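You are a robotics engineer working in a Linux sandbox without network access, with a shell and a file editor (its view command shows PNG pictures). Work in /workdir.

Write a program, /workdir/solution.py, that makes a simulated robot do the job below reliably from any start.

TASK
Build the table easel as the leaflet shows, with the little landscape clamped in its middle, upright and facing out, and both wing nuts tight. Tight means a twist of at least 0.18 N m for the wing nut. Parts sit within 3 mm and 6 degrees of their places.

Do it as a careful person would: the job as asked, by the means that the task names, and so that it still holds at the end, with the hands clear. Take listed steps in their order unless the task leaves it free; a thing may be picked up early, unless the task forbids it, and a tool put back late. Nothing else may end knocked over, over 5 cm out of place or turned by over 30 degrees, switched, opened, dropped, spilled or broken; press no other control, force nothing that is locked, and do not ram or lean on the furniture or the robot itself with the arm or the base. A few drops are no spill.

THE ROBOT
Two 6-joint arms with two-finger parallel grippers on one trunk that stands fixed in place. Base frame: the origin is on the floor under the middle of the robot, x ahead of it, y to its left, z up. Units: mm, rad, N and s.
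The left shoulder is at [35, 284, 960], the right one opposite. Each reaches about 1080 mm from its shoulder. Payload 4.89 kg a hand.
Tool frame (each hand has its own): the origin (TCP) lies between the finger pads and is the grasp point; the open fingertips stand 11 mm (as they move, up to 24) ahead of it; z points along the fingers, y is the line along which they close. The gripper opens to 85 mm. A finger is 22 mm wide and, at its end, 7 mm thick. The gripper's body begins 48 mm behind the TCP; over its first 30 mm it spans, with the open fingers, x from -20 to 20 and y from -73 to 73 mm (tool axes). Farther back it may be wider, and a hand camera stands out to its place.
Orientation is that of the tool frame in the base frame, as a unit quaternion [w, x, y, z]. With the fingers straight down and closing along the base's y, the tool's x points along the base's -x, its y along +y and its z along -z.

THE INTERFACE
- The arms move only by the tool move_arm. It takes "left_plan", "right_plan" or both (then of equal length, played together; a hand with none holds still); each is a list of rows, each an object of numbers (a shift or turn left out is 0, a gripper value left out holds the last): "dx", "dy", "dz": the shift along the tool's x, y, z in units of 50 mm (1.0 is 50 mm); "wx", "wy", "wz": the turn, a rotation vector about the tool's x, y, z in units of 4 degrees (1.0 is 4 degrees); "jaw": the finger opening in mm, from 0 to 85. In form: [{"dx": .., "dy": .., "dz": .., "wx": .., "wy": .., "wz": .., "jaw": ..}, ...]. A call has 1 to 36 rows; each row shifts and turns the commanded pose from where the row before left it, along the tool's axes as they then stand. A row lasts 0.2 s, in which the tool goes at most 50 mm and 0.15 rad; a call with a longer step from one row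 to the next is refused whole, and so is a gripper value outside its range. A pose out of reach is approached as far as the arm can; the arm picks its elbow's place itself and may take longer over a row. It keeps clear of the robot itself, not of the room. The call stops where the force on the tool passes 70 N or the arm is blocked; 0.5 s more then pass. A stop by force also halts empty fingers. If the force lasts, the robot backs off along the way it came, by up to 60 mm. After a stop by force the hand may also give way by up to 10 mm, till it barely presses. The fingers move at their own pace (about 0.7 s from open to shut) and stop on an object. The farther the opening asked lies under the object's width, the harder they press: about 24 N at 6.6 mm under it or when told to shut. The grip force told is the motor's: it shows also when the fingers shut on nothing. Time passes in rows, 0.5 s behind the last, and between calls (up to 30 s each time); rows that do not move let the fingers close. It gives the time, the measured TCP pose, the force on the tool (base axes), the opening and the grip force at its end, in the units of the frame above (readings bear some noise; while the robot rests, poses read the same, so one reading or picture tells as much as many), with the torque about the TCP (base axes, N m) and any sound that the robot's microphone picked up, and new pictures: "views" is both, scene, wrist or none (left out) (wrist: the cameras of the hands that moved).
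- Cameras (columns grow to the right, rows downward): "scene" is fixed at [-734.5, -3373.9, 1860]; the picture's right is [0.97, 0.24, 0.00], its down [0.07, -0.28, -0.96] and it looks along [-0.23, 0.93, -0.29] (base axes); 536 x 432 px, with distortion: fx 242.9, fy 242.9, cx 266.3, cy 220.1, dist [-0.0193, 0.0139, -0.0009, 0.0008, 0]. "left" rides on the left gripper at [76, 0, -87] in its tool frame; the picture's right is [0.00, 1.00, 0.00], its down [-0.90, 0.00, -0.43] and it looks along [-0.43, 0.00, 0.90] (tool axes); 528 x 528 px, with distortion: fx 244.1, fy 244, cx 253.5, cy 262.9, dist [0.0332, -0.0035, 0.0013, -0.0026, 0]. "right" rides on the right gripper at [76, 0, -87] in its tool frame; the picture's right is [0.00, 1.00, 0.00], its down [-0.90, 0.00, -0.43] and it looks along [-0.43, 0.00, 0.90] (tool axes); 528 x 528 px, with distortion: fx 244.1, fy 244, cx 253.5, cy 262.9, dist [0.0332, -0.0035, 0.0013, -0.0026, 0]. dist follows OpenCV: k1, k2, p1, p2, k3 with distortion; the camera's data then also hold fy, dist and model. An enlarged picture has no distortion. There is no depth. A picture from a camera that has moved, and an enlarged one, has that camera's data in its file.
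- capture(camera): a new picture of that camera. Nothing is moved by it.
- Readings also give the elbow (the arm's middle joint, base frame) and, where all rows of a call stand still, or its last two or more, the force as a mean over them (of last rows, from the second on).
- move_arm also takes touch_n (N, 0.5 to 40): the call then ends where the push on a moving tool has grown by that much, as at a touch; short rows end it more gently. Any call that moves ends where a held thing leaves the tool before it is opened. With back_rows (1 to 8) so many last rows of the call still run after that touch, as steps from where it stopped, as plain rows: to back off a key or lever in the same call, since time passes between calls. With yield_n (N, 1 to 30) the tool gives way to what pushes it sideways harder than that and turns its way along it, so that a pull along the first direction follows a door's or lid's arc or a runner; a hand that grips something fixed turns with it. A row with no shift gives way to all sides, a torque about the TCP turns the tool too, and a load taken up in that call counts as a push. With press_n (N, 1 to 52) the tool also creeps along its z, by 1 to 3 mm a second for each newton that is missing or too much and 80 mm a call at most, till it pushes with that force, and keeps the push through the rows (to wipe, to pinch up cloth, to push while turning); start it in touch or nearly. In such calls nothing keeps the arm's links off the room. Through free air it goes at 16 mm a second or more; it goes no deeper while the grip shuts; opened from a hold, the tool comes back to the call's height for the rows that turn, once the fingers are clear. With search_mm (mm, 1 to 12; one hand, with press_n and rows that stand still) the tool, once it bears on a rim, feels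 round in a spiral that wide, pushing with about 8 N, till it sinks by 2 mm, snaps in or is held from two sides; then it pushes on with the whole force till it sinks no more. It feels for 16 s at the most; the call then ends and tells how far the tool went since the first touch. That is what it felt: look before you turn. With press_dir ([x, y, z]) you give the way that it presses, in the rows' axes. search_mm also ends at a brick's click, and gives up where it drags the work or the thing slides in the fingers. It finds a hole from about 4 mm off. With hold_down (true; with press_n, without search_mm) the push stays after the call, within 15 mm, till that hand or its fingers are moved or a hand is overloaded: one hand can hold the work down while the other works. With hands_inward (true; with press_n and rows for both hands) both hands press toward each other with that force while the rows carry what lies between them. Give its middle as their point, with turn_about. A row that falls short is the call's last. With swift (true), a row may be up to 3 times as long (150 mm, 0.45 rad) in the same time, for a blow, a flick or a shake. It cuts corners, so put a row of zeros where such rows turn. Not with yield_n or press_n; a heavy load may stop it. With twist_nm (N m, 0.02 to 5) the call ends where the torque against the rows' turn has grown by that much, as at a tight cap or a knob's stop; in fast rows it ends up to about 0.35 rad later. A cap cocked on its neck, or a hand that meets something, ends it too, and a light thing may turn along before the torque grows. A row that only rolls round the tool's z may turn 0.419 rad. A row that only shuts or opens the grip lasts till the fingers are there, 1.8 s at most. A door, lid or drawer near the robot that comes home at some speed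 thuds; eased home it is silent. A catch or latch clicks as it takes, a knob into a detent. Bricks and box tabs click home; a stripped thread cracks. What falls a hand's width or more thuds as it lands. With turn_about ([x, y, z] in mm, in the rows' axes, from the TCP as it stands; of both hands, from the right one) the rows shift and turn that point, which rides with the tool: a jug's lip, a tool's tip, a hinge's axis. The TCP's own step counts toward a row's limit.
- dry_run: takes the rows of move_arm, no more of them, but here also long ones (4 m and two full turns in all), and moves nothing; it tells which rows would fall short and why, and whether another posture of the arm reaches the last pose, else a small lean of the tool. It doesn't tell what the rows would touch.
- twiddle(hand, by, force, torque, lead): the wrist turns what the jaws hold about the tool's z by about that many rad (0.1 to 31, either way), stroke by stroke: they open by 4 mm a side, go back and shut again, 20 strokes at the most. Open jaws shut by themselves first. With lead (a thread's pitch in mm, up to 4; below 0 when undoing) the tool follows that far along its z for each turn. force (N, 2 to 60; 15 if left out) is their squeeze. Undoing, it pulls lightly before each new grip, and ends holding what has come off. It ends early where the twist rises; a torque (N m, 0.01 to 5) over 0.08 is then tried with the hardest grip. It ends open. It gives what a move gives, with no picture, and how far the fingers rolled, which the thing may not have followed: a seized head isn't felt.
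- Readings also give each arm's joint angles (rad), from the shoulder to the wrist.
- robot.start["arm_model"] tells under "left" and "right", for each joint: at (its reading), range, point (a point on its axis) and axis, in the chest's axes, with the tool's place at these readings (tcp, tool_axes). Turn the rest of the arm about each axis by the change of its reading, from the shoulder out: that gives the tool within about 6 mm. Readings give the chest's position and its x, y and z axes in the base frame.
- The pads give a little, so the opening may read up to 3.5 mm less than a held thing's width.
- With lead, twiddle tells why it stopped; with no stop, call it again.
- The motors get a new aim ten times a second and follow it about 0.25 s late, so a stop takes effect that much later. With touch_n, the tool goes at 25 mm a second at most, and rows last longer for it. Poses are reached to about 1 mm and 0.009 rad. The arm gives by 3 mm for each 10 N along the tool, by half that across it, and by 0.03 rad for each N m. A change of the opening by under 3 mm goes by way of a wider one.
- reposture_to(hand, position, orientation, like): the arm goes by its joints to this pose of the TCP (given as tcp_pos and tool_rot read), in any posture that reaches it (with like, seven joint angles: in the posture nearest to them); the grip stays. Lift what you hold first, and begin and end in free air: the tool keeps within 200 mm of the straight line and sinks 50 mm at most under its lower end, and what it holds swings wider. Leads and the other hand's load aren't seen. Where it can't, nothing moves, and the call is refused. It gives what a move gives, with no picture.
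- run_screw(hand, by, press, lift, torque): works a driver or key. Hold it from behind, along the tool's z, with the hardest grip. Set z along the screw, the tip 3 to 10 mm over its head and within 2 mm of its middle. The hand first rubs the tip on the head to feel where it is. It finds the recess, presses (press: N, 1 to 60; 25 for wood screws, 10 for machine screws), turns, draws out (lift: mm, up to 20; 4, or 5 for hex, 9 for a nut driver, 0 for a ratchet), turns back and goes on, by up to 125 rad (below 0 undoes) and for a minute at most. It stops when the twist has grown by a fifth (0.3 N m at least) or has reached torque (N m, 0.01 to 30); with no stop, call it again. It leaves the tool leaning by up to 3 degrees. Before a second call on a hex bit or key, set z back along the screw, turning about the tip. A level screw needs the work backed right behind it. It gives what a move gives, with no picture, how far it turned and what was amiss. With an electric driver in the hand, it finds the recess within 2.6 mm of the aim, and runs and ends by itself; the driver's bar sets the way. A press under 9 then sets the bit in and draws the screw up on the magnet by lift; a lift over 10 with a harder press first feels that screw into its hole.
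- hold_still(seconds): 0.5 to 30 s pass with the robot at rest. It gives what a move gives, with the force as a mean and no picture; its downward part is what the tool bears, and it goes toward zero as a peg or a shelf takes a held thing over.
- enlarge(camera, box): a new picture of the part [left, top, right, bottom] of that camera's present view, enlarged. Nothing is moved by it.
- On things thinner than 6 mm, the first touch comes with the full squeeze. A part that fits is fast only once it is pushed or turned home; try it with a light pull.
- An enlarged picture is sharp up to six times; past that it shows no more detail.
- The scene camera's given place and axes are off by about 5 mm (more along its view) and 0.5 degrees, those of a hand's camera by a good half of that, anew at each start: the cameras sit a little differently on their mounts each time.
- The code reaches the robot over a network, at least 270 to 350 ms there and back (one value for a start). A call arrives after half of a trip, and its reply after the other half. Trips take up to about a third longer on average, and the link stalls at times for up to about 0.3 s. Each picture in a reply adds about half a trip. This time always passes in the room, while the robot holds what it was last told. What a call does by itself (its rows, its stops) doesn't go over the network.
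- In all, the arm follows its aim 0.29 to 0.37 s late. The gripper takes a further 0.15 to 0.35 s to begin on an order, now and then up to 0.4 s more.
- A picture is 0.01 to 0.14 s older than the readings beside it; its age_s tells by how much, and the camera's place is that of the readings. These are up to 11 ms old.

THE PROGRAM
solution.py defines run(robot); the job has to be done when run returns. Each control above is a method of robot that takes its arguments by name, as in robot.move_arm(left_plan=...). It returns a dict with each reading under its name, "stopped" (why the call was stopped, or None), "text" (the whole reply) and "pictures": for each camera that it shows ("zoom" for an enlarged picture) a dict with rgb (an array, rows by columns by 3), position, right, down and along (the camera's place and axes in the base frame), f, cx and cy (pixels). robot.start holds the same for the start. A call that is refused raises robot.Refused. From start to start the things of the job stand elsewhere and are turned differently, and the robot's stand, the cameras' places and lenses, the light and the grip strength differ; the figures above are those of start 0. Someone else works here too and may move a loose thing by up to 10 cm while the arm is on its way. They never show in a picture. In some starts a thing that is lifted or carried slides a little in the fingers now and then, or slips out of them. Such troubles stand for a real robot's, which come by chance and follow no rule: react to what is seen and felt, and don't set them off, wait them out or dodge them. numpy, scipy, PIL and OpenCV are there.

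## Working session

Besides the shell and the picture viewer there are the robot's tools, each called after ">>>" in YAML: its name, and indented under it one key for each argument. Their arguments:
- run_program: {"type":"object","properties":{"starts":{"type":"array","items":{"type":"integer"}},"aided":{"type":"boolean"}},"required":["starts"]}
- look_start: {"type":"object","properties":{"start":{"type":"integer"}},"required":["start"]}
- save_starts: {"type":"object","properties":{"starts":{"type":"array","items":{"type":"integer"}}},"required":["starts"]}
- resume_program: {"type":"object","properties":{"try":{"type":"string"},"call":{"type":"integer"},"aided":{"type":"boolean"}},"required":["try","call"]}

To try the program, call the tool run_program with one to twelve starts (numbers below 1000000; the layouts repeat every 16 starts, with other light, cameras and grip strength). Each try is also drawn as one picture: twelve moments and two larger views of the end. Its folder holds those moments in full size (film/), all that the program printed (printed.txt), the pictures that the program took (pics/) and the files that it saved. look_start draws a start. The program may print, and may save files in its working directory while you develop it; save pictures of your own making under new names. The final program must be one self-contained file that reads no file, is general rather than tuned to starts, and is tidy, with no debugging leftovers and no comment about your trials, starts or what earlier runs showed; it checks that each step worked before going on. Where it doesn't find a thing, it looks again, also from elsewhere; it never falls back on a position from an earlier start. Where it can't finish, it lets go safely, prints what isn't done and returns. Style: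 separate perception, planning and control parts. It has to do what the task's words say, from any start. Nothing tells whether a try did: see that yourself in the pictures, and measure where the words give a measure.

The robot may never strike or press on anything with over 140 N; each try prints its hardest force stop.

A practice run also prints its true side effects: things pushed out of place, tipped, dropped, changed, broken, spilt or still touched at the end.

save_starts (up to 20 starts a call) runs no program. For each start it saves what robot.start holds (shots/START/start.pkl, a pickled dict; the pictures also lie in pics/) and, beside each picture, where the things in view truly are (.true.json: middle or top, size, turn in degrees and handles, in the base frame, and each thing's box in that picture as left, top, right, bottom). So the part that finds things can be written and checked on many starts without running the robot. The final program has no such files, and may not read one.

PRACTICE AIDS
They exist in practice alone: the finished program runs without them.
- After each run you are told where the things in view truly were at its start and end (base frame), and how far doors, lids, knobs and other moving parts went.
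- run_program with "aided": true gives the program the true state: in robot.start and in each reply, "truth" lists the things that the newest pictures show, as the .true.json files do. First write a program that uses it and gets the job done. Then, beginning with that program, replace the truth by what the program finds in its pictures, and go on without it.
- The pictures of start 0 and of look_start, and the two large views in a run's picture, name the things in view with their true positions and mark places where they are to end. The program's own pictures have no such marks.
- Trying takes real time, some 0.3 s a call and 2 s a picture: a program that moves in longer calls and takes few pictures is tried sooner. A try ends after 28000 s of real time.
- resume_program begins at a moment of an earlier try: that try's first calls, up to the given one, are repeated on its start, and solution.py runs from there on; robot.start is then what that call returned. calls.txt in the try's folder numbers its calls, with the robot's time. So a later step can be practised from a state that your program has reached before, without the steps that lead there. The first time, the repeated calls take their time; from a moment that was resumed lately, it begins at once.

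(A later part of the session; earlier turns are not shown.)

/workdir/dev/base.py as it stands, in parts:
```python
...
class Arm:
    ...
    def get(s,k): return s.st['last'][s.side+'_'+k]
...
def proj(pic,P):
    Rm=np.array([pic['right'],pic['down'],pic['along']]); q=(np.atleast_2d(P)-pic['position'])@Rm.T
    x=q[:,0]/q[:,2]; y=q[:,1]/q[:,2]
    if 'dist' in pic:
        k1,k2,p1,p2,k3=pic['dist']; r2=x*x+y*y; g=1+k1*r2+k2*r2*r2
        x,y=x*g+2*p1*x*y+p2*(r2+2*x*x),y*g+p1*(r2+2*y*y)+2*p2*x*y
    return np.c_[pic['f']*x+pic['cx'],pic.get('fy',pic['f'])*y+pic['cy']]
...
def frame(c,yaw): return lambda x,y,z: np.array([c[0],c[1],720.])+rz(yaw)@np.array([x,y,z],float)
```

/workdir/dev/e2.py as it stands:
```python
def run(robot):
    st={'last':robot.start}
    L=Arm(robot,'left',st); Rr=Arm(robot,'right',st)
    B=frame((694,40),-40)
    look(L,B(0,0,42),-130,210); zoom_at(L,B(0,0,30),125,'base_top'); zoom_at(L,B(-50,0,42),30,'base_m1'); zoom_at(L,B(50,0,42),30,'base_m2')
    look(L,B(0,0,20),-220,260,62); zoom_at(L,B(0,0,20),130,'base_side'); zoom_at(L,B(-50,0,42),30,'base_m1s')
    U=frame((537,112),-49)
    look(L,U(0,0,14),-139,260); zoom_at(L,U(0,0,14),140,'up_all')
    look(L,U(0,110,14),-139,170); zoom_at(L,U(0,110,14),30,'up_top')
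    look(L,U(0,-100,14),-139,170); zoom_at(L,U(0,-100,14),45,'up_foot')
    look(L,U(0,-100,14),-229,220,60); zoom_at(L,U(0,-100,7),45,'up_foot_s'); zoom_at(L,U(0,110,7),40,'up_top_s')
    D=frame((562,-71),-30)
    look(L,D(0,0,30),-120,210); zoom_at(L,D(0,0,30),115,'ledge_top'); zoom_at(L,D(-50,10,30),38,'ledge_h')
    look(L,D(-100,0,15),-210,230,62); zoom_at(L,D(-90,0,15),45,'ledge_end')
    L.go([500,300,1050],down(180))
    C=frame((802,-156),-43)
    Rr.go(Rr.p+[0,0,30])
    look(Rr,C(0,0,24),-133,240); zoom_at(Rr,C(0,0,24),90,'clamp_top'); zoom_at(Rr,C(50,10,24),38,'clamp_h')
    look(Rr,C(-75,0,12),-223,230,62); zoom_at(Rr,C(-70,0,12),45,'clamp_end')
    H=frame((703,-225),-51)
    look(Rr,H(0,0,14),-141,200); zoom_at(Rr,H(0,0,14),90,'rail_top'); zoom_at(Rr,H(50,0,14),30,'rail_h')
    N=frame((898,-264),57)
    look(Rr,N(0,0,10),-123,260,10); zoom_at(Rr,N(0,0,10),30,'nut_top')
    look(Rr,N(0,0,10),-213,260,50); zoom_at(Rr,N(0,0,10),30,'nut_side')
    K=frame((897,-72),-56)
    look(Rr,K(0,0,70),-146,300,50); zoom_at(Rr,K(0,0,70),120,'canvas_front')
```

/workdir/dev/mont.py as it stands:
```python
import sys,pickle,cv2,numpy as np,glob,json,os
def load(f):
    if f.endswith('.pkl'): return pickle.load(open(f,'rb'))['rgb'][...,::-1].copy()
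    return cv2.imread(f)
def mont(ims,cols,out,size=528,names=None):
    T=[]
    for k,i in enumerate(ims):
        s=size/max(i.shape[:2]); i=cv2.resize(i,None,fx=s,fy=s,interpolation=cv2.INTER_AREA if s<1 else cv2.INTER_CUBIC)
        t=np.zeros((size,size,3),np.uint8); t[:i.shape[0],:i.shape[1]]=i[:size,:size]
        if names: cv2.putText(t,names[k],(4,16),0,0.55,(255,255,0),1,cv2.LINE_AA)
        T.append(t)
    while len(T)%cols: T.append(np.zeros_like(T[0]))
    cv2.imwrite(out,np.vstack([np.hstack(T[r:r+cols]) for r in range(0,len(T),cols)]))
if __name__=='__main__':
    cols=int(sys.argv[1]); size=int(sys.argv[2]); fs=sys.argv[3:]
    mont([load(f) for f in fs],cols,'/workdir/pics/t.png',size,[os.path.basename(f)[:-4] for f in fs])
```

View /workdir/pics/t.png

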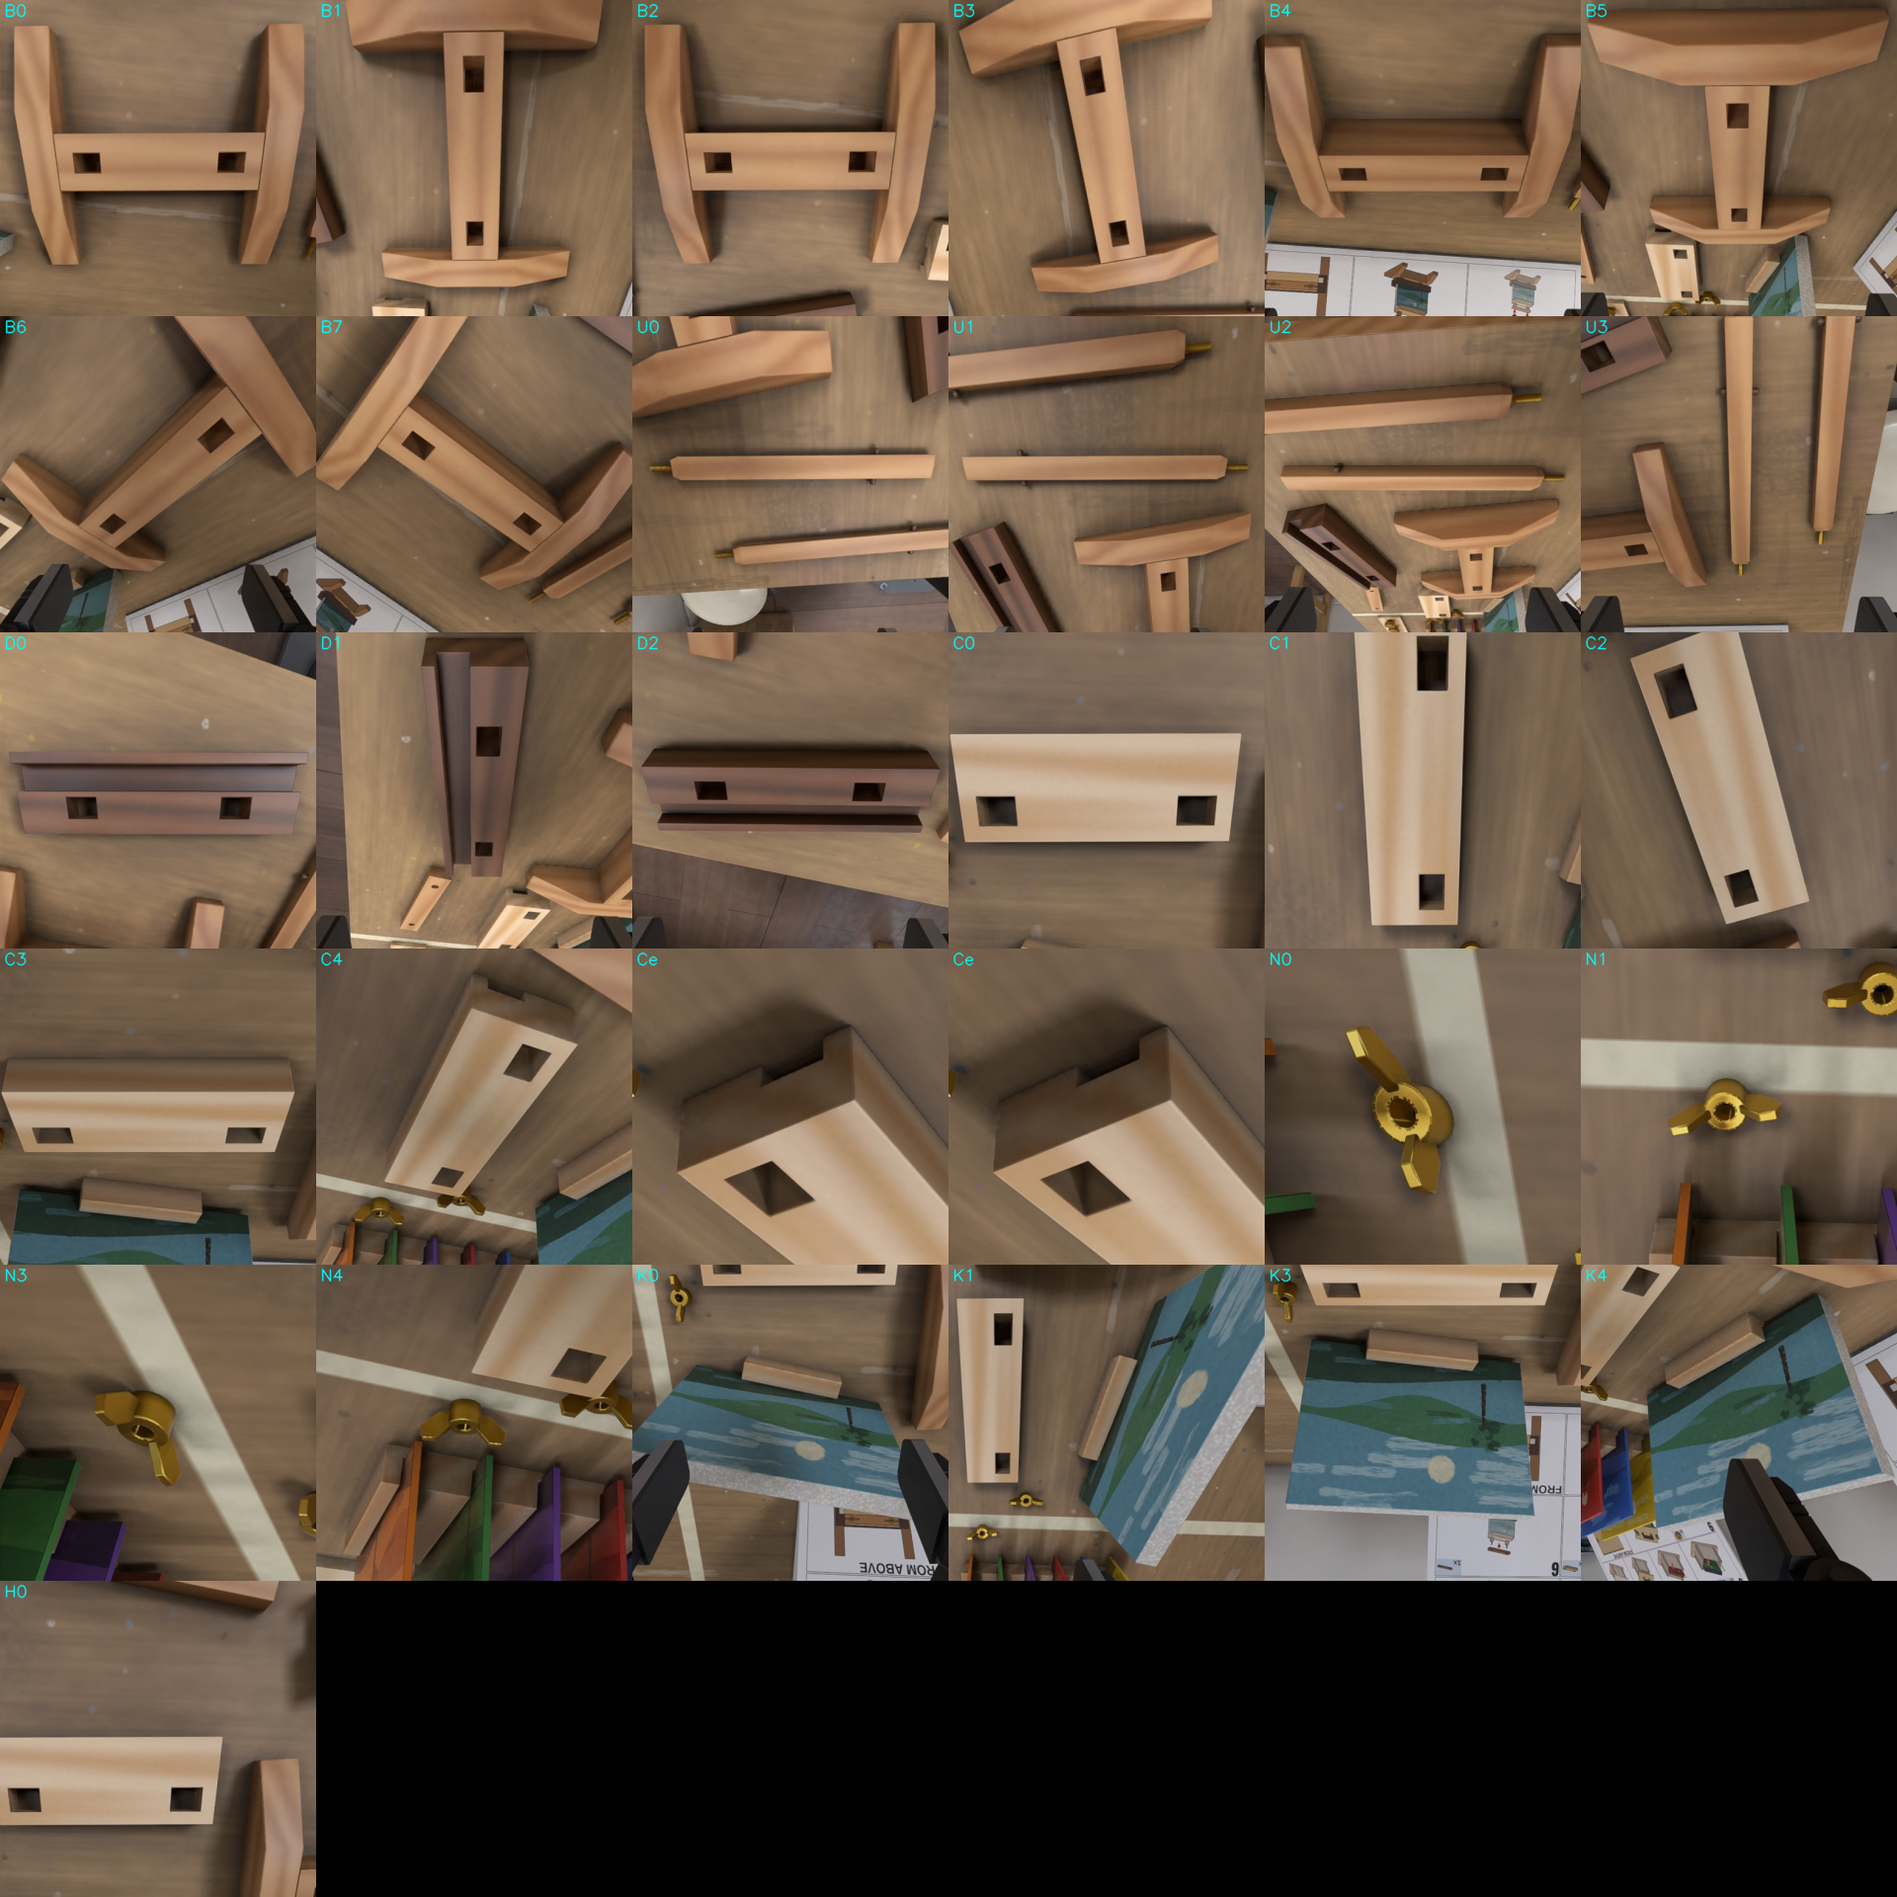

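```bash
cd /workdir; cat > dev/ortho_dbg.py <<'E'
exec(open('/workdir/dev/base.py').read())
import sys
sys.path.insert(0,'/workdir/dev')
from mont import mont
def plane(pic,F,o,a,b,ra,rb,s):
    A,Bm=np.meshgrid(np.arange(ra[0],ra[1],1/s),np.arange(rb[1],rb[0],-1/s))
    P=np.array(o)+A[...,None]*np.array(a)+Bm[...,None]*np.array(b)
    W=F(0,0,0)+P.reshape(-1,3)@np.array([F(1,0,0)-F(0,0,0),F(0,1,0)-F(0,0,0),[0,0,1]])
    uv=proj(pic,W).reshape(*A.shape,2).astype(np.float32)
    im=cv2.remap(pic['rgb'][...,::-1].copy(),uv[...,0],uv[...,1],cv2.INTER_CUBIC)
    for x in range(ra[0],ra[1],10):
        cv2.line(im,(int((x-ra[0])*s),0),(int((x-ra[0])*s),im.shape[0]),(255,255,0) if x%50==0 else (120,120,60),1); cv2.putText(im,str(x),(int((x-ra[0])*s)+2,12),0,.35,(255,255,255))
    for y in range(rb[0],rb[1],10):
        cv2.line(im,(0,int((rb[1]-y)*s)),(im.shape[1],int((rb[1]-y)*s)),(255,255,0) if y%50==0 else (120,120,60),1); cv2.putText(im,str(y),(2,int((rb[1]-y)*s)-2),0,.35,(255,255,255))
    return im
ld=lambda n,r='006_start0': pickle.load(open(f'/workdir/runs/{r}/{n}.pkl','rb'))
B=frame((694,40),-40); U=frame((537,112),-49); D=frame((562,-71),-30);C=frame((802,-156),-43); H=frame((703,-225),-51); N=frame((898,-264),57); K=frame((897,-72),-56)
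X,Y,Z=np.eye(3)
ims=[plane(ld('B0'),B,[0,0,42],X,Y,(-110,110),(-100,100),2.6),plane(ld('B5'),B,[-104,0,0],Y,Z,(-100,100),(-20,80),2.8),
 plane(ld('ledge_end','004_start0'),D,[-100,0,0],Y,Z,(-40,40),(-10,50),7),plane(ld('D0'),D,[0,0,30],X,Y,(-110,10),(-40,40),4.8),
 plane(ld('Ce'),C,[75,0,0],Y,Z,(-40,40),(-10,40),7),plane(ld('nut_side','004_start0'),N,[0,1.7,0],X,Z,(-30,30),(-10,40),9)]
mont(ims,3,'/workdir/pics/t.png',575)
E
python3 dev/ortho_dbg.py
```

```text
(no output)
```

View /workdir/pics/t.png

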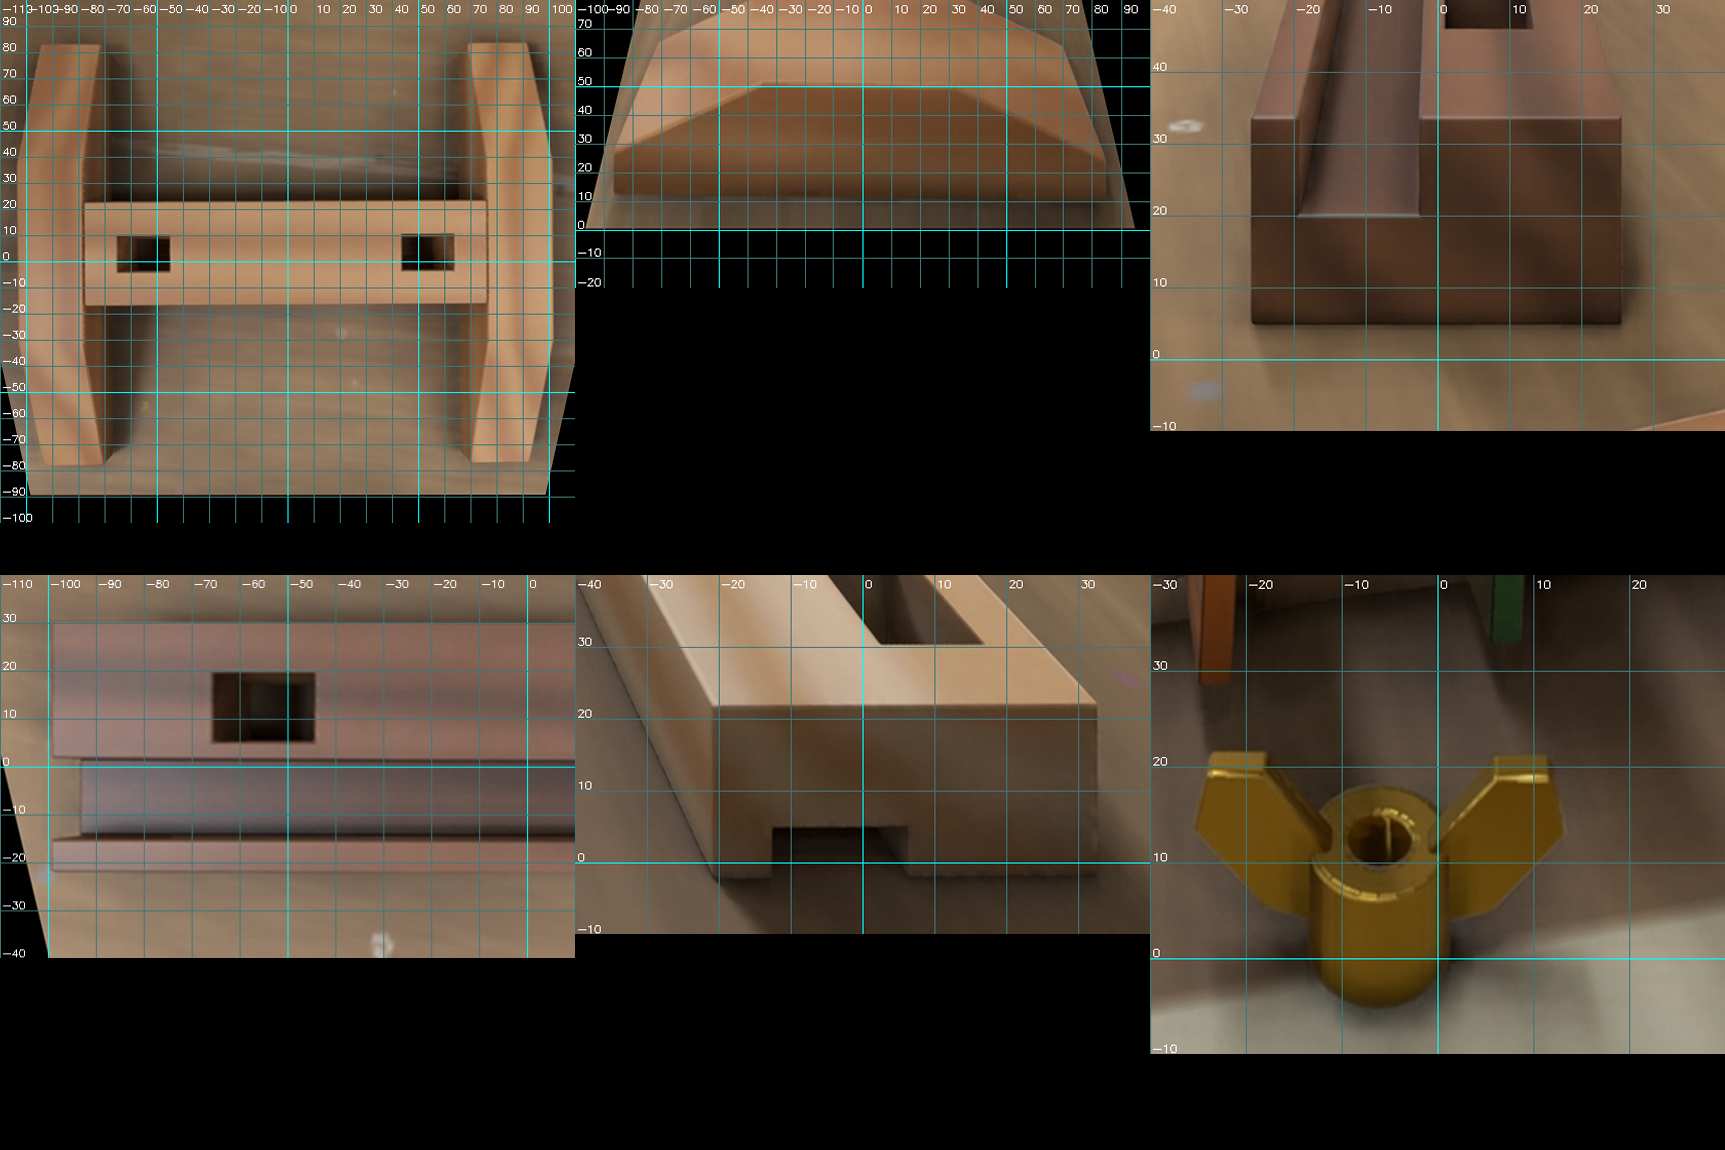

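```bash
mkdir -p /workdir/src && cd /workdir; cat > src/a_geometry.py <<'E'
import itertools
import math

import cv2
import numpy as np
from scipy import ndimage
from scipy.spatial import ConvexHull, cKDTree
from scipy.spatial.transform import Rotation

# ======================================================================================
# Geometry. Poses are 4 x 4 matrices, lengths are in mm, angles in degrees unless noted.
# ======================================================================================

UP = np.array([0.0, 0.0, 1.0])
DEG = math.pi / 180


def shift(x=0.0, y=0.0, z=0.0):
    pose = np.eye(4)
    pose[:3, 3] = x, y, z
    return pose


def twist_pose(twist):
    """Pose from a shift (mm) and a rotation vector (rad)."""
    pose = shift(*twist[:3])
    pose[:3, :3] = cv2.Rodrigues(np.asarray(twist[3:], float))[0]
    return pose


def pose_twist(pose):
    return np.r_[pose[:3, 3], Rotation.from_matrix(pose[:3, :3]).as_rotvec()]


def turn(axis, degrees):
    twist = np.zeros(6)
    twist[3 + "xyz".index(axis)] = degrees * DEG
    return twist_pose(twist)


def inv(pose):
    out = np.eye(4)
    out[:3, :3] = pose[:3, :3].T
    out[:3, 3] = -out[:3, :3] @ pose[:3, 3]
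    return out


def apply(pose, points):
    return np.asarray(points, float) @ pose[:3, :3].T + pose[:3, 3]


def pose_from_axes(axes, origin):
    """Pose with these (slightly rounded) x, y and z axes."""
    u, _, vt = np.linalg.svd(np.array(axes, float).T)
    pose = shift(*origin)
    pose[:3, :3] = u @ vt
    return pose


def unit(v):
    return v / np.maximum(np.linalg.norm(v, axis=-1, keepdims=True), 1e-9)


def heading(pose):
    return math.atan2(pose[1, 0], pose[0, 0]) / DEG


def lean(pose):
    """Angle between the pose's z axis and the vertical."""
    return math.acos(np.clip(pose[2, 2], -1, 1)) / DEG


def gap_between(a, b):
    """Distance and angle between two poses."""
    twist = pose_twist(inv(a) @ b)
    return np.linalg.norm(twist[:3]), np.linalg.norm(twist[3:]) / DEG


def box_corners(xs, ys, zs):
    return np.array(list(itertools.product(xs, ys, zs)), float)


def circle(centre, radius, count=16):
    a = (np.arange(count) + 0.5) * 2 * math.pi / count
    return np.c_[np.cos(a), np.sin(a), 0 * a] * radius + centre


class Solid:
    """A convex body, as the planes n . x + d <= 0."""

    def __init__(self, corners):
        self.corners = np.asarray(corners, float)
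        self.planes = np.unique(ConvexHull(self.corners).equations.round(6), axis=0)

    def clearance(self, points):
        """A lower bound of each point's distance; below zero inside."""
        return (points @ self.planes[:, :3].T + self.planes[:, 3]).max(axis=-1)

    def hides(self, points, eye, margin):
        """Which lines of sight pass through the body, grown by the margin."""
        at_point = points @ self.planes[:, :3].T + self.planes[:, 3] - margin
        at_eye = self.planes[:, :3] @ eye + self.planes[:, 3] - margin
        with np.errstate(divide="ignore", invalid="ignore"):
            crossing = at_point / (at_point - at_eye)
        enter = np.where(at_point > 0, np.where(at_eye > 0, 2.0, crossing), 0.0).max(axis=1)
        leave = np.where((at_point <= 0) & (at_eye > 0), crossing, 1.0).min(axis=1)
        return enter < leave


class Shape:
    """A thing's convex solids, and the edges and round outlines that show in pictures."""

    def __init__(self, spacing=3.0):
        self.spacing = spacing
        self.solids, self.rods = [], []
        self.points, self.tangents = np.zeros((0, 3)), np.zeros((0, 3))
        self.weights = np.zeros(0)

    @property
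    def corners(self):
        return np.vstack([solid.corners for solid in self.solids])

    def solid(self, corners):
        self.solids.append(Solid(corners))

    def line(self, a, b, weight=1.0, spacing=None):
        a, b = np.array(a, float), np.array(b, float)
        count = max(1, round(np.linalg.norm(b - a) / (spacing or self.spacing)))
        along = (np.arange(count)[:, None] + 1) / (count + 1)
        self.points = np.vstack([self.points, a + along * (b - a)])
        self.tangents = np.vstack([self.tangents, np.tile(unit(b - a), (count, 1))])
        self.weights = np.r_[self.weights, np.full(count, weight)]

    def loop(self, corners, weight=1.0, spacing=None):
        for a, b in zip(corners, np.roll(corners, -1, axis=0)):
            self.line(a, b, weight, spacing)

    def tube(self, first, second, weight=1.0):
        """The edges of a prism or frustum between two like polygons."""
        self.loop(first, weight)
        self.loop(second, weight)
        for a, b in zip(first, second):
            self.line(a, b, weight)

    def rod(self, a, b, radius, count):
        """The outline of a cylinder, which depends on where it is seen from."""
        a, b = np.array(a, float), np.array(b, float)
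        along = (np.arange(count)[:, None] + 0.5) / count
        self.rods.append((a + along * (b - a), unit(b - a), radius))

    def outline(self, eye):
        """Edge points, tangents and weights that the shape itself leaves in view."""
        points, tangents, weights = [self.points], [self.tangents], [self.weights]
        for centres, axis, radius in self.rods:
            side = unit(np.cross(axis, centres - eye)) * radius
            points += [centres + side, centres - side]
            tangents.append(np.tile(axis, (2 * len(centres), 1)))
            weights.append(np.ones(2 * len(centres)))
        points, tangents, weights = map(np.concatenate, (points, tangents, weights))
        seen = ~self.hides(points, eye, -0.3)
        return points[seen], tangents[seen], weights[seen]

    def hides(self, points, eye, margin):
        hidden = np.zeros(len(points), bool)
        for solid in self.solids:
            hidden |= solid.hides(points, eye, margin)
        return hidden
E
cat > dev/shapes_dev.py <<'E'
def rectangle(x, y, z, wide, deep):
    return np.array([[x - wide / 2, y - deep / 2, z], [x + wide / 2, y - deep / 2, z],
                     [x + wide / 2, y + deep / 2, z], [x - wide / 2, y + deep / 2, z]])
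def section(profile, x):
    return np.array([[x, y, z] for y, z in profile], float)
def base_shape(d):
    s = Shape()
    profile = [(-d['Lf'], 0), (-d['Lf'], d['toef']), (-d['flatf'], d['H']), (d['flatb'], d['H']), (d['Lb'], d['toeb']), (d['Lb'], 0)]
    for side in (-1, 1):
        inner, outer = section(profile, side * d['xi']), section(profile, side * d['xo'])
        s.solid(np.vstack([inner, outer])); s.tube(inner, outer)
        s.loop(rectangle(side * d['hx'], d['hy'], d['Hc'], d['hw'], d['hd']), spacing=1.5)
    for y in (-d['cf'],d['cb']): s.line([-d['xi'],y,d['Hc']],[d['xi'],y,d['Hc']]); s.line([-d['xi'],y,d['cz']],[d['xi'],y,d['cz']])
    s.solid(box_corners((-d['xi'], d['xi']), (-d['cf'], d['cb']), (0, d['Hc'])))
    return s
BASE_D=dict(Lf=90,Lb=90,toef=14,toeb=14,flatf=35,flatb=35,H=42,Hc=42,xi=78,xo=104,hx=55,hy=0,hw=20.6,hd=14.6,cf=20,cb=20,cz=0)
def ledge_shape(d):
    s=Shape(); W=d['W']/2;H=d['H'];L=d['L']/2
    pr=[(-W,0),(-W,H),(d['g0'],H),(d['g0'],d['gz']),(d['g1'],d['gz']),(d['g1'],H),(W,H),(W,0)]
    s.tube(section(pr,-L),section(pr,L))
    for ys,z in (((-W,d['g0']),H),((-W,W),d['gz']),((d['g1'],W),H)): s.solid(box_corners((-L,L),ys,(0,z)))
    for side in (-1,1): s.loop(rectangle(side*d['hx'],d['hy'],H,d['hw'],d['hd']),spacing=1.5)
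    return s
LEDGE_D=dict(W=53,H=30,L=200,g0=-20,g1=-2.5,gz=16,hx=55,hy=8.5,hw=21.5,hd=15.2)
def clamp_shape(d):
    s=Shape(); W=d['W']/2;H=d['H'];L=d['L']/2
    pr=[(-W,H),(-W,0),(d['g0'],0),(d['g0'],d['gz']),(d['g1'],d['gz']),(d['g1'],0),(W,0),(W,H)]
    s.tube(section(pr,-L),section(pr,L))
    for ys,z in (((-W,d['g0']),0),((-W,W),d['gz']),((d['g1'],W),0)): s.solid(box_corners((-L,L),ys,(z,H)))
    for side in (-1,1): s.loop(rectangle(side*d['hx'],d['hy'],H,d['hw'],d['hd']),spacing=1.5)
    return s
CLAMP_D=dict(W=53,H=24,L=150,g0=-18.3,g1=0.7,gz=7,hx=55,hy=11,hw=21.5,hd=15.2)
def rail_shape(d):
    s=Shape(); a,b=rectangle(0,0,0,d['L'],d['W']),rectangle(0,0,d['H'],d['L'],d['W'])
    s.tube(a,b); s.solid(np.vstack([a,b]))
    for side in (-1,1): s.loop(circle([side*d['hx'],0,d['H']],d['r']))
    return s
RAIL_D=dict(L=150,W=24,H=14,hx=55,r=4.5)
def upright_shape(d):
    s=Shape(); a,b,c=rectangle(0,0,0,d['W'],d['T']),rectangle(0,0,d['z1'],d['W'],d['T']),rectangle(0,0,d['z2'],d['w'],d['t'])
    s.tube(a,b); s.loop(c,spacing=1.5)
    for p,q in zip(b,c): s.line(p,q,spacing=1.5)
    s.solid(np.vstack([a,b,c]))
    s.rod([0,0,d['z2']+1],[0,0,d['z3']-1],d['r'],14); s.loop(circle([0,0,d['z3']],d['rt'],8))
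    for side in (-1,1): s.rod([side*10.5,0,d['pz']],[side*15,0,d['pz']],d['pr'],4)
    return s
UP_D=dict(W=20,T=14,z1=230,z2=240,z3=267,w=14,t=8,r=2.8,rt=2.2,pz=57,pr=3)
def canvas_shape(d):
    s=Shape(4); a,b=rectangle(0,0,0,d['L'],d['W']),rectangle(0,0,d['H'],d['L'],d['W'])
    s.tube(a,b); s.solid(np.vstack([a,b])); return s
CANVAS_D=dict(L=180,W=16,H=130)
def nut_shape(d):
    s=Shape(1.5)
    s.solid(np.vstack([circle([0,0,z],d['R']) for z in (0,d['h'])]))
    s.rod([0,0,1],[0,0,d['h']-1],d['R'],5); s.loop(circle([0,0,d['h']],d['R2'],20)); s.loop(circle([0,0,0.4],d['R'],20)); s.loop(circle([0,0,d['h']],d['ri'],12))
    wing=[(7.2,d['z0']),(d['x1'],d['z1']),(d['x2'],d['z2']),(d['x3'],d['z3']),(d['x4'],d['z3']),(d['x5'],d['h'])]
    for side in (-1,1):
        f=[np.array([[side*x,y,z] for x,z in wing]) for y in (-d['t']/2,d['t']/2)]
        s.solid(np.vstack(f))
        for k in range(5): s.line(f[0][k],f[0][k+1]); s.line(f[1][k],f[1][k+1])
        for k in (2,3,4): s.line(f[0][k],f[1][k])
    return s
NUT_D=dict(R=7.5,R2=7.2,h=11,ri=3.3,z0=3.5,x1=12,z1=4.5,x2=19.3,z2=12.5,x3=17.8,z3=19,x4=12,x5=5,t=3.4)
E
cat > src/c_vision.py <<'E'


# ======================================================================================
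# Perception, part 1: pictures, and fitting a shape's edges to them.
# ======================================================================================

def fingertip_reach(opening):
    """How far the fingertips stand ahead of the TCP; they swing forward as they shut."""
    swing = math.asin(opening / 114.3 - 0.087)
    return 11.0 + 53.5 * (math.cos(swing) - math.cos(41 * DEG))


def gripper_shape(opening):
    """What of the gripper can come between its own camera and the work, in the tool frame."""
    shape = Shape()
    tip, pad = fingertip_reach(opening), opening / 2
    shape.solid(box_corners((-20, 20), (-36, 36), (-100, -48)))
    for side in (-1, 1):
        shape.solid(np.vstack([box_corners((-11, 11), (side * pad, side * (pad + 7)), (tip,)),
                               box_corners((-11, 11), (side * pad, side * (pad + 14)), (tip - 8, tip - 38))]))
        shape.solid(np.vstack([box_corners((-19, 19), (side * pad, side * (pad + 30)), (tip - 36,)),
                               box_corners((-19, 19), (side * 6, side * 72), (-80,))]))
    return shape


class Mount:
    """Where a hand's camera sits: as the robot gives it, and the correction found for it."""

    def __init__(self, tool, picture):
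        self.given = inv(tool) @ self.given_pose(picture)
        self.correction = np.eye(4)
        self.lens = picture

    @staticmethod
    def given_pose(picture):
        return pose_from_axes([picture["right"], picture["down"], picture["along"]], picture["position"])

    @property
    def camera(self):
        return self.given @ self.correction


def project(lens, local):
    """Pixels of points given in the camera's frame."""
    depth = np.maximum(local[..., 2], 1.0)
    x, y = local[..., 0] / depth, local[..., 1] / depth
    if "dist" in lens:
        k1, k2, p1, p2, k3 = lens["dist"]
        r2 = np.minimum(x * x + y * y, 4.0)
        gain = 1 + r2 * (k1 + r2 * (k2 + r2 * k3))
        x, y = (x * gain + 2 * p1 * x * y + p2 * (r2 + 2 * x * x),
                y * gain + p1 * (r2 + 2 * y * y) + 2 * p2 * x * y)
    return np.stack([lens["f"] * x + lens["cx"], lens.get("fy", lens["f"]) * y + lens["cy"]], axis=-1)


def sample(image, pixels):
    pixels = pixels.astype(np.float32)
    return cv2.remap(image, pixels[..., 0], pixels[..., 1], cv2.INTER_LINEAR, borderMode=cv2.BORDER_REPLICATE)


class View:
    """A hand camera's picture, with its place and its colour gradients."""

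    def __init__(self, picture, mount, opening):
        self.lens, self.mount = picture, mount
        self.tool = Mount.given_pose(picture) @ inv(mount.given)
        self.gripper = gripper_shape(opening)
        self.lab = cv2.cvtColor(np.asarray(picture["rgb"], np.float32) / 255, cv2.COLOR_RGB2LAB)
        smooth = cv2.GaussianBlur(self.lab, (0, 0), 0.8)
        self.gx = cv2.Sobel(smooth, cv2.CV_32F, 1, 0, scale=1 / 8)
        self.gy = cv2.Sobel(smooth, cv2.CV_32F, 0, 1, scale=1 / 8)

    @property
    def pose(self):
        return self.tool @ self.mount.camera

    @property
    def eye(self):
        return self.pose[:3, 3]

    def pixels(self, points):
        return project(self.lens, apply(inv(self.pose), points))

    def shows(self, points, blockers=()):
        """Which points lie in the picture, clear of the gripper and of the (shape, pose) blockers."""
        local = apply(inv(self.pose), points)
        pixels = project(self.lens, local)
        height, width = self.lab.shape[:2]
        seen = (local[:, 2] > 20) & (pixels > 4).all(axis=1) & (pixels < (width - 5, height - 5)).all(axis=1)
        for shape, pose, margin in [(self.gripper, self.tool, 1.0)] + [(s, p, -0.3) for s, p in blockers]:
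            back = inv(pose)
            seen[seen] = ~shape.hides(apply(back, points[seen]), apply(back, self.eye), margin)
        return seen


class Edges:
    """A shape's visible edge points in one view, and how edge-like the picture is across each."""

    CONTRAST = 1.5

    def __init__(self, shape, pose, view, blockers=()):
        self.view = view
        points, tangents, weights = shape.outline(apply(inv(pose), view.eye))
        seen = view.shows(apply(pose, points), blockers)
        points, tangents, weights = points[seen], tangents[seen], weights[seen]
        pixels = view.pixels(apply(pose, points))
        along = view.pixels(apply(pose, points + 0.1 * tangents)) - pixels
        self.points, self.pixels = points, pixels
        self.normals = unit(along)[:, ::-1] * (1, -1)
        self.weights = weights * self.distinct(tangents)
        steps = [view.pixels(apply(pose, points + 0.1 * axis)) - pixels for axis in np.eye(3)]
        self.pull = np.stack([(step * self.normals).sum(axis=1) / 0.1 for step in steps], axis=1)
        self.slopes = np.c_[self.pull, np.cross(points, self.pull)]

    def distinct(self, tangents):
        """Less weight for edges that nearly fall together in the picture, as they blur each other."""
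        weights = np.ones(len(self.points))
        if len(weights) > 1:
            a, b = cKDTree(self.pixels).query_pairs(9, output_type="ndarray").T
            across = np.abs(((self.pixels[a] - self.pixels[b]) * self.normals[a]).sum(axis=1))
            apart = np.linalg.norm(np.cross(self.points[a] - self.points[b], tangents[a]), axis=1)
            close = (np.abs((self.normals[a] * self.normals[b]).sum(axis=1)) > 0.95) & (across < 3) & (apart > 1.2)
            weights[a[close]] = weights[b[close]] = 0.3
        return weights

    def strength(self, reach):
        """Gradient across the edge, less that along it, from -reach to reach pixels off each point."""
        offsets = np.arange(-reach, reach + 1)
        spots = self.pixels[:, None] + offsets[:, None] * self.normals[:, None]
        tangent = (self.normals[:, ::-1] * (1, -1))[:, None]
        gx, gy = (sum(sample(g, spots + k * tangent) for k in (-1.5, 0, 1.5)) / 3
                  for g in (self.view.gx, self.view.gy))
        nx, ny = self.normals[:, 0, None, None], self.normals[:, 1, None, None]
        across = np.linalg.norm(gx * nx + gy * ny, axis=2)
        return np.maximum(across - np.linalg.norm(gy * nx - gx * ny, axis=2), 0)

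    def peaks(self, reach):
        """Offsets (pixels) and scores (0 to 1) of the sharp edges across each point."""
        strength = self.strength(reach + 3)
        far_before, before, middle, after, far_after = (
            strength[:, 3 + k:strength.shape[1] - 3 + k] for k in (-3, -1, 0, 1, 3))
        height = np.maximum(middle - 0.8 * np.minimum(far_before, far_after), 0)
        scores = np.where((middle >= before) & (middle > after), height / (height + self.CONTRAST), 0)
        fine = 0.5 * (before - after) / np.minimum(before + after - 2 * middle, -1e-6)
        return np.arange(-reach, reach + 1) + np.clip(fine, -0.5, 0.5), scores

    def match(self, spread):
        """For each point the offset of the likeliest edge within about the spread, and its score."""
        offsets, scores = self.peaks(math.ceil(2 * spread))
        best = (scores * np.exp(-0.5 * (offsets / spread) ** 2)).argmax(axis=1)
        rows = np.arange(len(best))
        return offsets[rows, best], scores[rows, best]


def visible_edges(shape, pose, views, blockers):
    edges = [Edges(shape, pose, view, blockers) for view in views]
    return [e for e in edges if len(e.points)]


def search_pose(shape, pose, views, freedom, blockers):
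    """Coarse step: of many poses drawn from the freedom, the one with most edges under the outline."""
    random = np.random.default_rng(0)
    tables = []
    for edges in visible_edges(shape, pose, views, blockers):
        slopes = edges.slopes @ freedom
        spread = np.linalg.norm(slopes, axis=1)
        reach = int(np.clip(3 * np.percentile(spread, 80), 4, 120))
        tables.append((slopes, edges.peaks(reach)[1], edges.weights, reach, np.median(spread)))
    best = np.zeros((1, freedom.shape[1]))
    for scatter in (1.2, 0.4, 0.15):
        draws = np.repeat(best, 2400 // len(best), axis=0)
        draws = np.vstack([best, draws + scatter * random.normal(size=draws.shape)])
        total = np.zeros(len(draws))
        for slopes, scores, weights, reach, spread in tables:
            width = max(1.0, 0.15 * scatter * spread)
            bump = -0.3 * (np.arange(-math.ceil(2 * width), math.ceil(2 * width) + 1) / width) ** 2
            wide = np.maximum(ndimage.grey_dilation(scores, structure=0.5 * bump[None]), 0)
            columns = np.clip(np.rint(draws @ slopes.T).astype(int) + reach, 0, 2 * reach)
            total += wide[np.arange(len(wide)), columns] @ weights
        total *= 1 - 0.006 * (draws ** 2).sum(axis=1)
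        best = draws[np.argsort(-total)[:24]]
    return best[0]


def robust_weights(offsets, scores, edges, spread):
    return edges.weights * scores ** 2 / (1 + (2 * offsets / spread) ** 2) ** 2


def fit_pose(shape, guess, views, freedom, blockers=(), search=True):
    """The pose near the guess at which the shape's edges lie on those of the pictures.

    The columns of freedom are the twists (in the shape's frame) by which the guess may be off.
    """
    amount = search_pose(shape, guess, views, freedom, blockers) if search else np.zeros(freedom.shape[1])
    for spread in (4.0, 3.0, 2.0, 1.5, 1.2):
        matrix, vector = np.eye(len(amount)), -amount
        for edges in visible_edges(shape, guess @ twist_pose(freedom @ amount), views, blockers):
            offsets, scores = edges.match(spread)
            slopes = edges.slopes @ freedom
            weighted = slopes.T * robust_weights(offsets, scores, edges, spread)
            matrix, vector = matrix + weighted @ slopes, vector + weighted @ offsets
        amount = amount + np.linalg.solve(matrix, vector)
    return guess @ twist_pose(freedom @ amount)


def agreement(shape, pose, views, blockers=()):
    """The share of the outline that lies on an edge, in the direction where it is least."""
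    total, found = 1e-3 * np.eye(2), np.zeros((2, 2))
    for edges in visible_edges(shape, pose, views, blockers):
        offsets, scores = edges.match(1.5)
        hit = np.clip(scores / 0.3, 0, 1) * (np.abs(offsets) < 1.8)
        total = total + (edges.normals.T * edges.weights) @ edges.normals
        found = found + (edges.normals.T * edges.weights * hit) @ edges.normals
    return np.linalg.eigvals(np.linalg.solve(total + 2 * np.eye(2), found)).real.min()


def freedom_in(frame, shifts, turns):
    """Freedom for fit_pose: shifts (mm) and turns (degrees) along the axes of a frame on the shape."""
    axes, origin = frame[:3, :3].T, frame[:3, 3]
    columns = [np.r_[axis, 0, 0, 0] * size for axis, size in zip(axes, shifts) if size]
    columns += [np.r_[np.cross(origin, axis), axis] * size * DEG for axis, size in zip(axes, turns) if size]
    return np.array(columns).T
E
cat > dev/measure.py <<'E'
import pickle,sys
for f in ('src/a_geometry.py','dev/shapes_dev.py','src/c_vision.py'): exec(open('/workdir/'+f).read())
sys.path.insert(0,'/workdir/dev'); from mont import mont
def start_tool(st,side):
    m=st['arm_model'][side]; return pose_from_axes(m['tool_axes'],st[side+'_tcp_pos'])
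if __name__=='__main__':
  for s in range(0,16,3):
    st=pickle.load(open(f'/workdir/shots/{s}/start.pkl','rb'))
    for side in ('left','right'):
        m=Mount(start_tool(st,side),st['pictures'][side]); p=st['pictures'][side]
        print(s,side,np.round(m.given[:3,3],1),np.round(pose_twist(m.given)[3:]/DEG,2),p['f'],p['cx'],p['cy'],p['rgb'].shape)
def draw(shape,pose,view,blockers=(),im=None,k=1):
    im=view.lens['rgb'][...,::-1].copy() if im is None else im
    e=Edges(shape,pose,view,blockers)
    if len(e.points)==0: return im
    o,s=e.match(1.5)
    for p,oo,ss in zip(e.pixels,o,s):
        cv2.circle(im,tuple(np.rint(p*16).astype(int)),16,(0,255,0) if abs(oo)<1.8 and ss>.2 else (0,0,255),-1,cv2.LINE_AA,4)
    return im
E
python3 dev/measure.py
```

```text
0 left [ 76.9   0.2 -87.4] [-19.82 -19.99  88.38] 244.1 253.5 262.9 (528, 528, 3)
0 right [ 76.2   0.1 -86.7] [-19.82 -19.97  88.38] 244.1 253.5 262.9 (528, 528, 3)
3 left [ 77.1  -0.1 -87.6] [-20.02 -19.96  88.31] 244.1 253.5 262.9 (528, 528, 3)
3 right [ 76.6  -0.3 -86.8] [-20.02 -19.96  88.31] 244.1 253.5 262.9 (528, 528, 3)
6 left [ 75.7  -0.  -87.8] [-19.89 -19.99  88.35] 244.1 253.5 262.9 (528, 528, 3)
6 right [ 76.1  -0.2 -86.8] [-19.89 -19.99  88.35] 244.1 253.5 262.9 (528, 528, 3)
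9 left [ 76.8  -0.4 -88. ] [-19.95 -19.95  88.41] 244.1 253.5 262.9 (528, 528, 3)
9 right [ 76.6  -0.1 -86.7] [-19.98 -19.96  88.41] 244.1 253.5 262.9 (528, 528, 3)
12 left [ 76.4   1.2 -87.9] [-19.99 -19.99  88.34] 244.1 253.5 262.9 (528, 528, 3)
12 right [ 76.4   0.4 -86.6] [-19.98 -19.99  88.33] 244.1 253.5 262.9 (528, 528, 3)
15 left [ 75.8   0.9 -87.7] [-20.07 -19.96  88.37] 244.1 253.5 262.9 (528, 528, 3)
15 right [ 76.2   0.4 -86.8] [-20.09 -19.97  88.37] 244.1 253.5 262.9 (528, 528, 3)
```

```bash
cd /workdir; cat > dev/m2.py <<'E'
__name__='x'
exec(open('/workdir/dev/measure.py').read())
from scipy.optimize import least_squares
import time
st=pickle.load(open('/workdir/shots/0/start.pkl','rb'))
M={s:Mount(start_tool(st,s),st['pictures'][s]) for s in ('left','right')}
ld=lambda n,r='006_start0': pickle.load(open(f'/workdir/runs/{r}/{n}.pkl','rb'))
def V(names,side,r='006_start0'): return [View(ld(n,r),M[side],85) for n in names]
def on(x,y,yaw,z=720): return shift(x,y,z)@turn('z',yaw)
def joint(items,cal,rounds=4,verbose=True):
    # items: [maker,dims,free keys,pose,views,freedom]; cal: mounts to solve
    poses=[[fit_pose(it[0](it[1]),it[3],[v],freedom_in(np.eye(4),[2.5 if cal else .5]*3,[.4]*3)) for v in it[4]] for it in items]
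    for rd in range(rounds):
        rowsJ=[];rowsr=[];rowsw=[];tags=[]
        n=6*len(cal); offs=[]
        for it in items: offs.append(n); n+=it[5].shape[1]+len(it[2])
        for ii,it in enumerate(items):
            mk,d,keys,pose,views,fr=it; sh=mk(d)
            dP=[]
            for k in keys:
                s2=mk({**d,k:d[k]+1e-3}); dP.append(s2)
            for vi,v in enumerate(views):
                pv=poses[ii][vi] if rd==0 else pose
                e=Edges(sh,pv,v)
                if len(e.points)==0: continue
                o,s=e.match(2.5); w=robust_weights(o,s,e,2.5)
                target=e.pixels+o[:,None]*e.normals
                r=((target-v.pixels(apply(pose,e.points)))*e.normals).sum(1)
                J=np.zeros((len(r),n)); J[:,offs[ii]:offs[ii]+fr.shape[1]]=e.slopes@fr
                if v.mount in cal:
                    T=inv(v.pose)@pose; g=e.pull@T[:3,:3].T; X=apply(T,e.points); c=cal.index(v.mount)*6
                    J[:,c:c+6]=-np.c_[g,np.cross(X,g)*DEG]*5
                eye=apply(inv(pv),v.eye)
                def allp(s):
                    pts=[s.points]
                    for cs,ax,rad in s.rods:
                        sd=unit(np.cross(ax,cs-eye))*rad; pts+=[cs+sd,cs-sd]
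                    return np.vstack(pts)
                P0=allp(sh); idx=cKDTree(P0).query(e.points)[1]
                for kk,s2 in enumerate(dP):
                    P2=allp(s2)
                    if len(P2)!=len(P0): P2=2*P0-allp(mk({**d,keys[kk]:d[keys[kk]]-1e-3}))
                    J[:,offs[ii]+fr.shape[1]+kk]=((P2-P0)[idx]/1e-3*e.pull).sum(1)*3
                rowsJ.append(J);rowsr.append(r);rowsw.append(w);tags.append((ii,vi,np.linalg.norm(e.pull,axis=1).mean()))
        J=np.vstack(rowsJ);r=np.concatenate(rowsr);w=np.concatenate(rowsw)
        x=np.linalg.solve((J.T*w)@J+np.eye(n),(J.T*w)@r)
        for c,m in enumerate(cal): m.correction=m.correction@twist_pose(x[c*6:c*6+6]*5*np.r_[1,1,1,DEG,DEG,DEG])
        for ii,it in enumerate(items):
            k=it[5].shape[1]; it[3]=it[3]@twist_pose(it[5]@x[offs[ii]:offs[ii]+k])
            for kk,key in enumerate(it[2]): it[1][key]+=3*x[offs[ii]+k+kk]
    for m in cal: t=pose_twist(m.correction); print('corr',np.round(t[:3],2),np.round(t[3:]/DEG,3))
    for it in items:
        sh=it[0](it[1])
        print(it[0].__name__,np.round(it[3][:3,3],2),round(heading(it[3]),2),{k:round(float(it[1][k]),2) for k in it[2]})
        for v in it[4]:
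            p=fit_pose(sh,it[3],[v],freedom_in(np.eye(4),[1,1,0],[0,0,.3]),search=False); t=pose_twist(inv(it[3])@p)
            print('    view',np.round(t[:2],2),round(t[5]/DEG,2),'agree',round(agreement(sh,it[3],[v]),2),end=';')
        print()
F4=freedom_in(np.eye(4),[5,5,5],[0,0,2]); F3=freedom_in(np.eye(4),[5,5,0],[0,0,2])
t=time.time()
it=[base_shape,BASE_D,[],on(694,40,-40),V(['B%d'%i for i in range(8)],'left'),F4]
joint([it],[M['left']]); print(time.time()-t)
it[2]=['Lf','toef','toeb','flatf','flatb','H','Hc','xi','hx','hy','hw','hd','cf','cb']; it[4]+=V(['Bm0','Bn0','Bm1','Bn1','Bm4','Bn4'],'left')
joint([it],[M['left']],8)
mont([draw(base_shape(BASE_D),it[3],v) for v in it[4][:12]],4,'/workdir/pics/t.png',480)
E
python3 dev/m2.py
```

```text
corr [ 1.95 -2.95 -4.46] [ 0.037 -0.404 -0.05 ]
base_shape [692.41  39.75 720.21] -39.79 {}
    view [ 0.04 -0.03] -0.01 agree 0.85;    view [-0.13  0.18] 0.01 agree 0.86;    view [ 0.03 -0.07] 0.01 agree 0.85;    view [0.14 0.1 ] 0.02 agree 0.87;    view [ 0.06 -0.44] -0.03 agree 0.82;    view [ 0.18 -0.06] -0.04 agree 0.74;    view [-0.01  0.01] 0.01 agree 0.85;    view [-0.09 -0.01] 0.01 agree 0.83;
2.3250582218170166
corr [ 1.7  -2.37 -5.28] [ 0.081 -0.369 -0.033]
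base_shape [692.31  39.59 721.28] -39.78 {'Lf': 89.69, 'toef': 15.3, 'toeb': 15.02, 'flatf': 35.5, 'flatb': 35.72, 'H': 40.47, 'Hc': 40.97, 'xi': 78.35, 'hx': 55.2, 'hy': 0.22, 'hw': 20.6, 'hd': 14.35, 'cf': 19.83, 'cb': 20.19}
    view [ 0.08 -0.03] -0.02 agree 0.85;    view [-0.05  0.09] 0.01 agree 0.86;    view [-0.07 -0.08] 0.02 agree 0.85;    view [0.06 0.19] 0.03 agree 0.87;    view [ 0.05 -0.25] -0.01 agree 0.9;    view [ 0.13 -0.12] -0.03 agree 0.86;    view [0.03 0.09] -0.04 agree 0.86;    view [-0.12  0.08] -0.01 agree 0.87;    view [ 0.   -0.03] 0.01 agree 0.87;    view [-0.01 -0.03] 0.02 agree 0.91;    view [0.06 0.31] -0.03 agree 0.24;    view [0.06 0.37] -0.02 agree 0.23;    view [0.01 0.04] -0.01 agree 0.87;    view [-0.11 -0.07] 0.01 agree 0.86;
```

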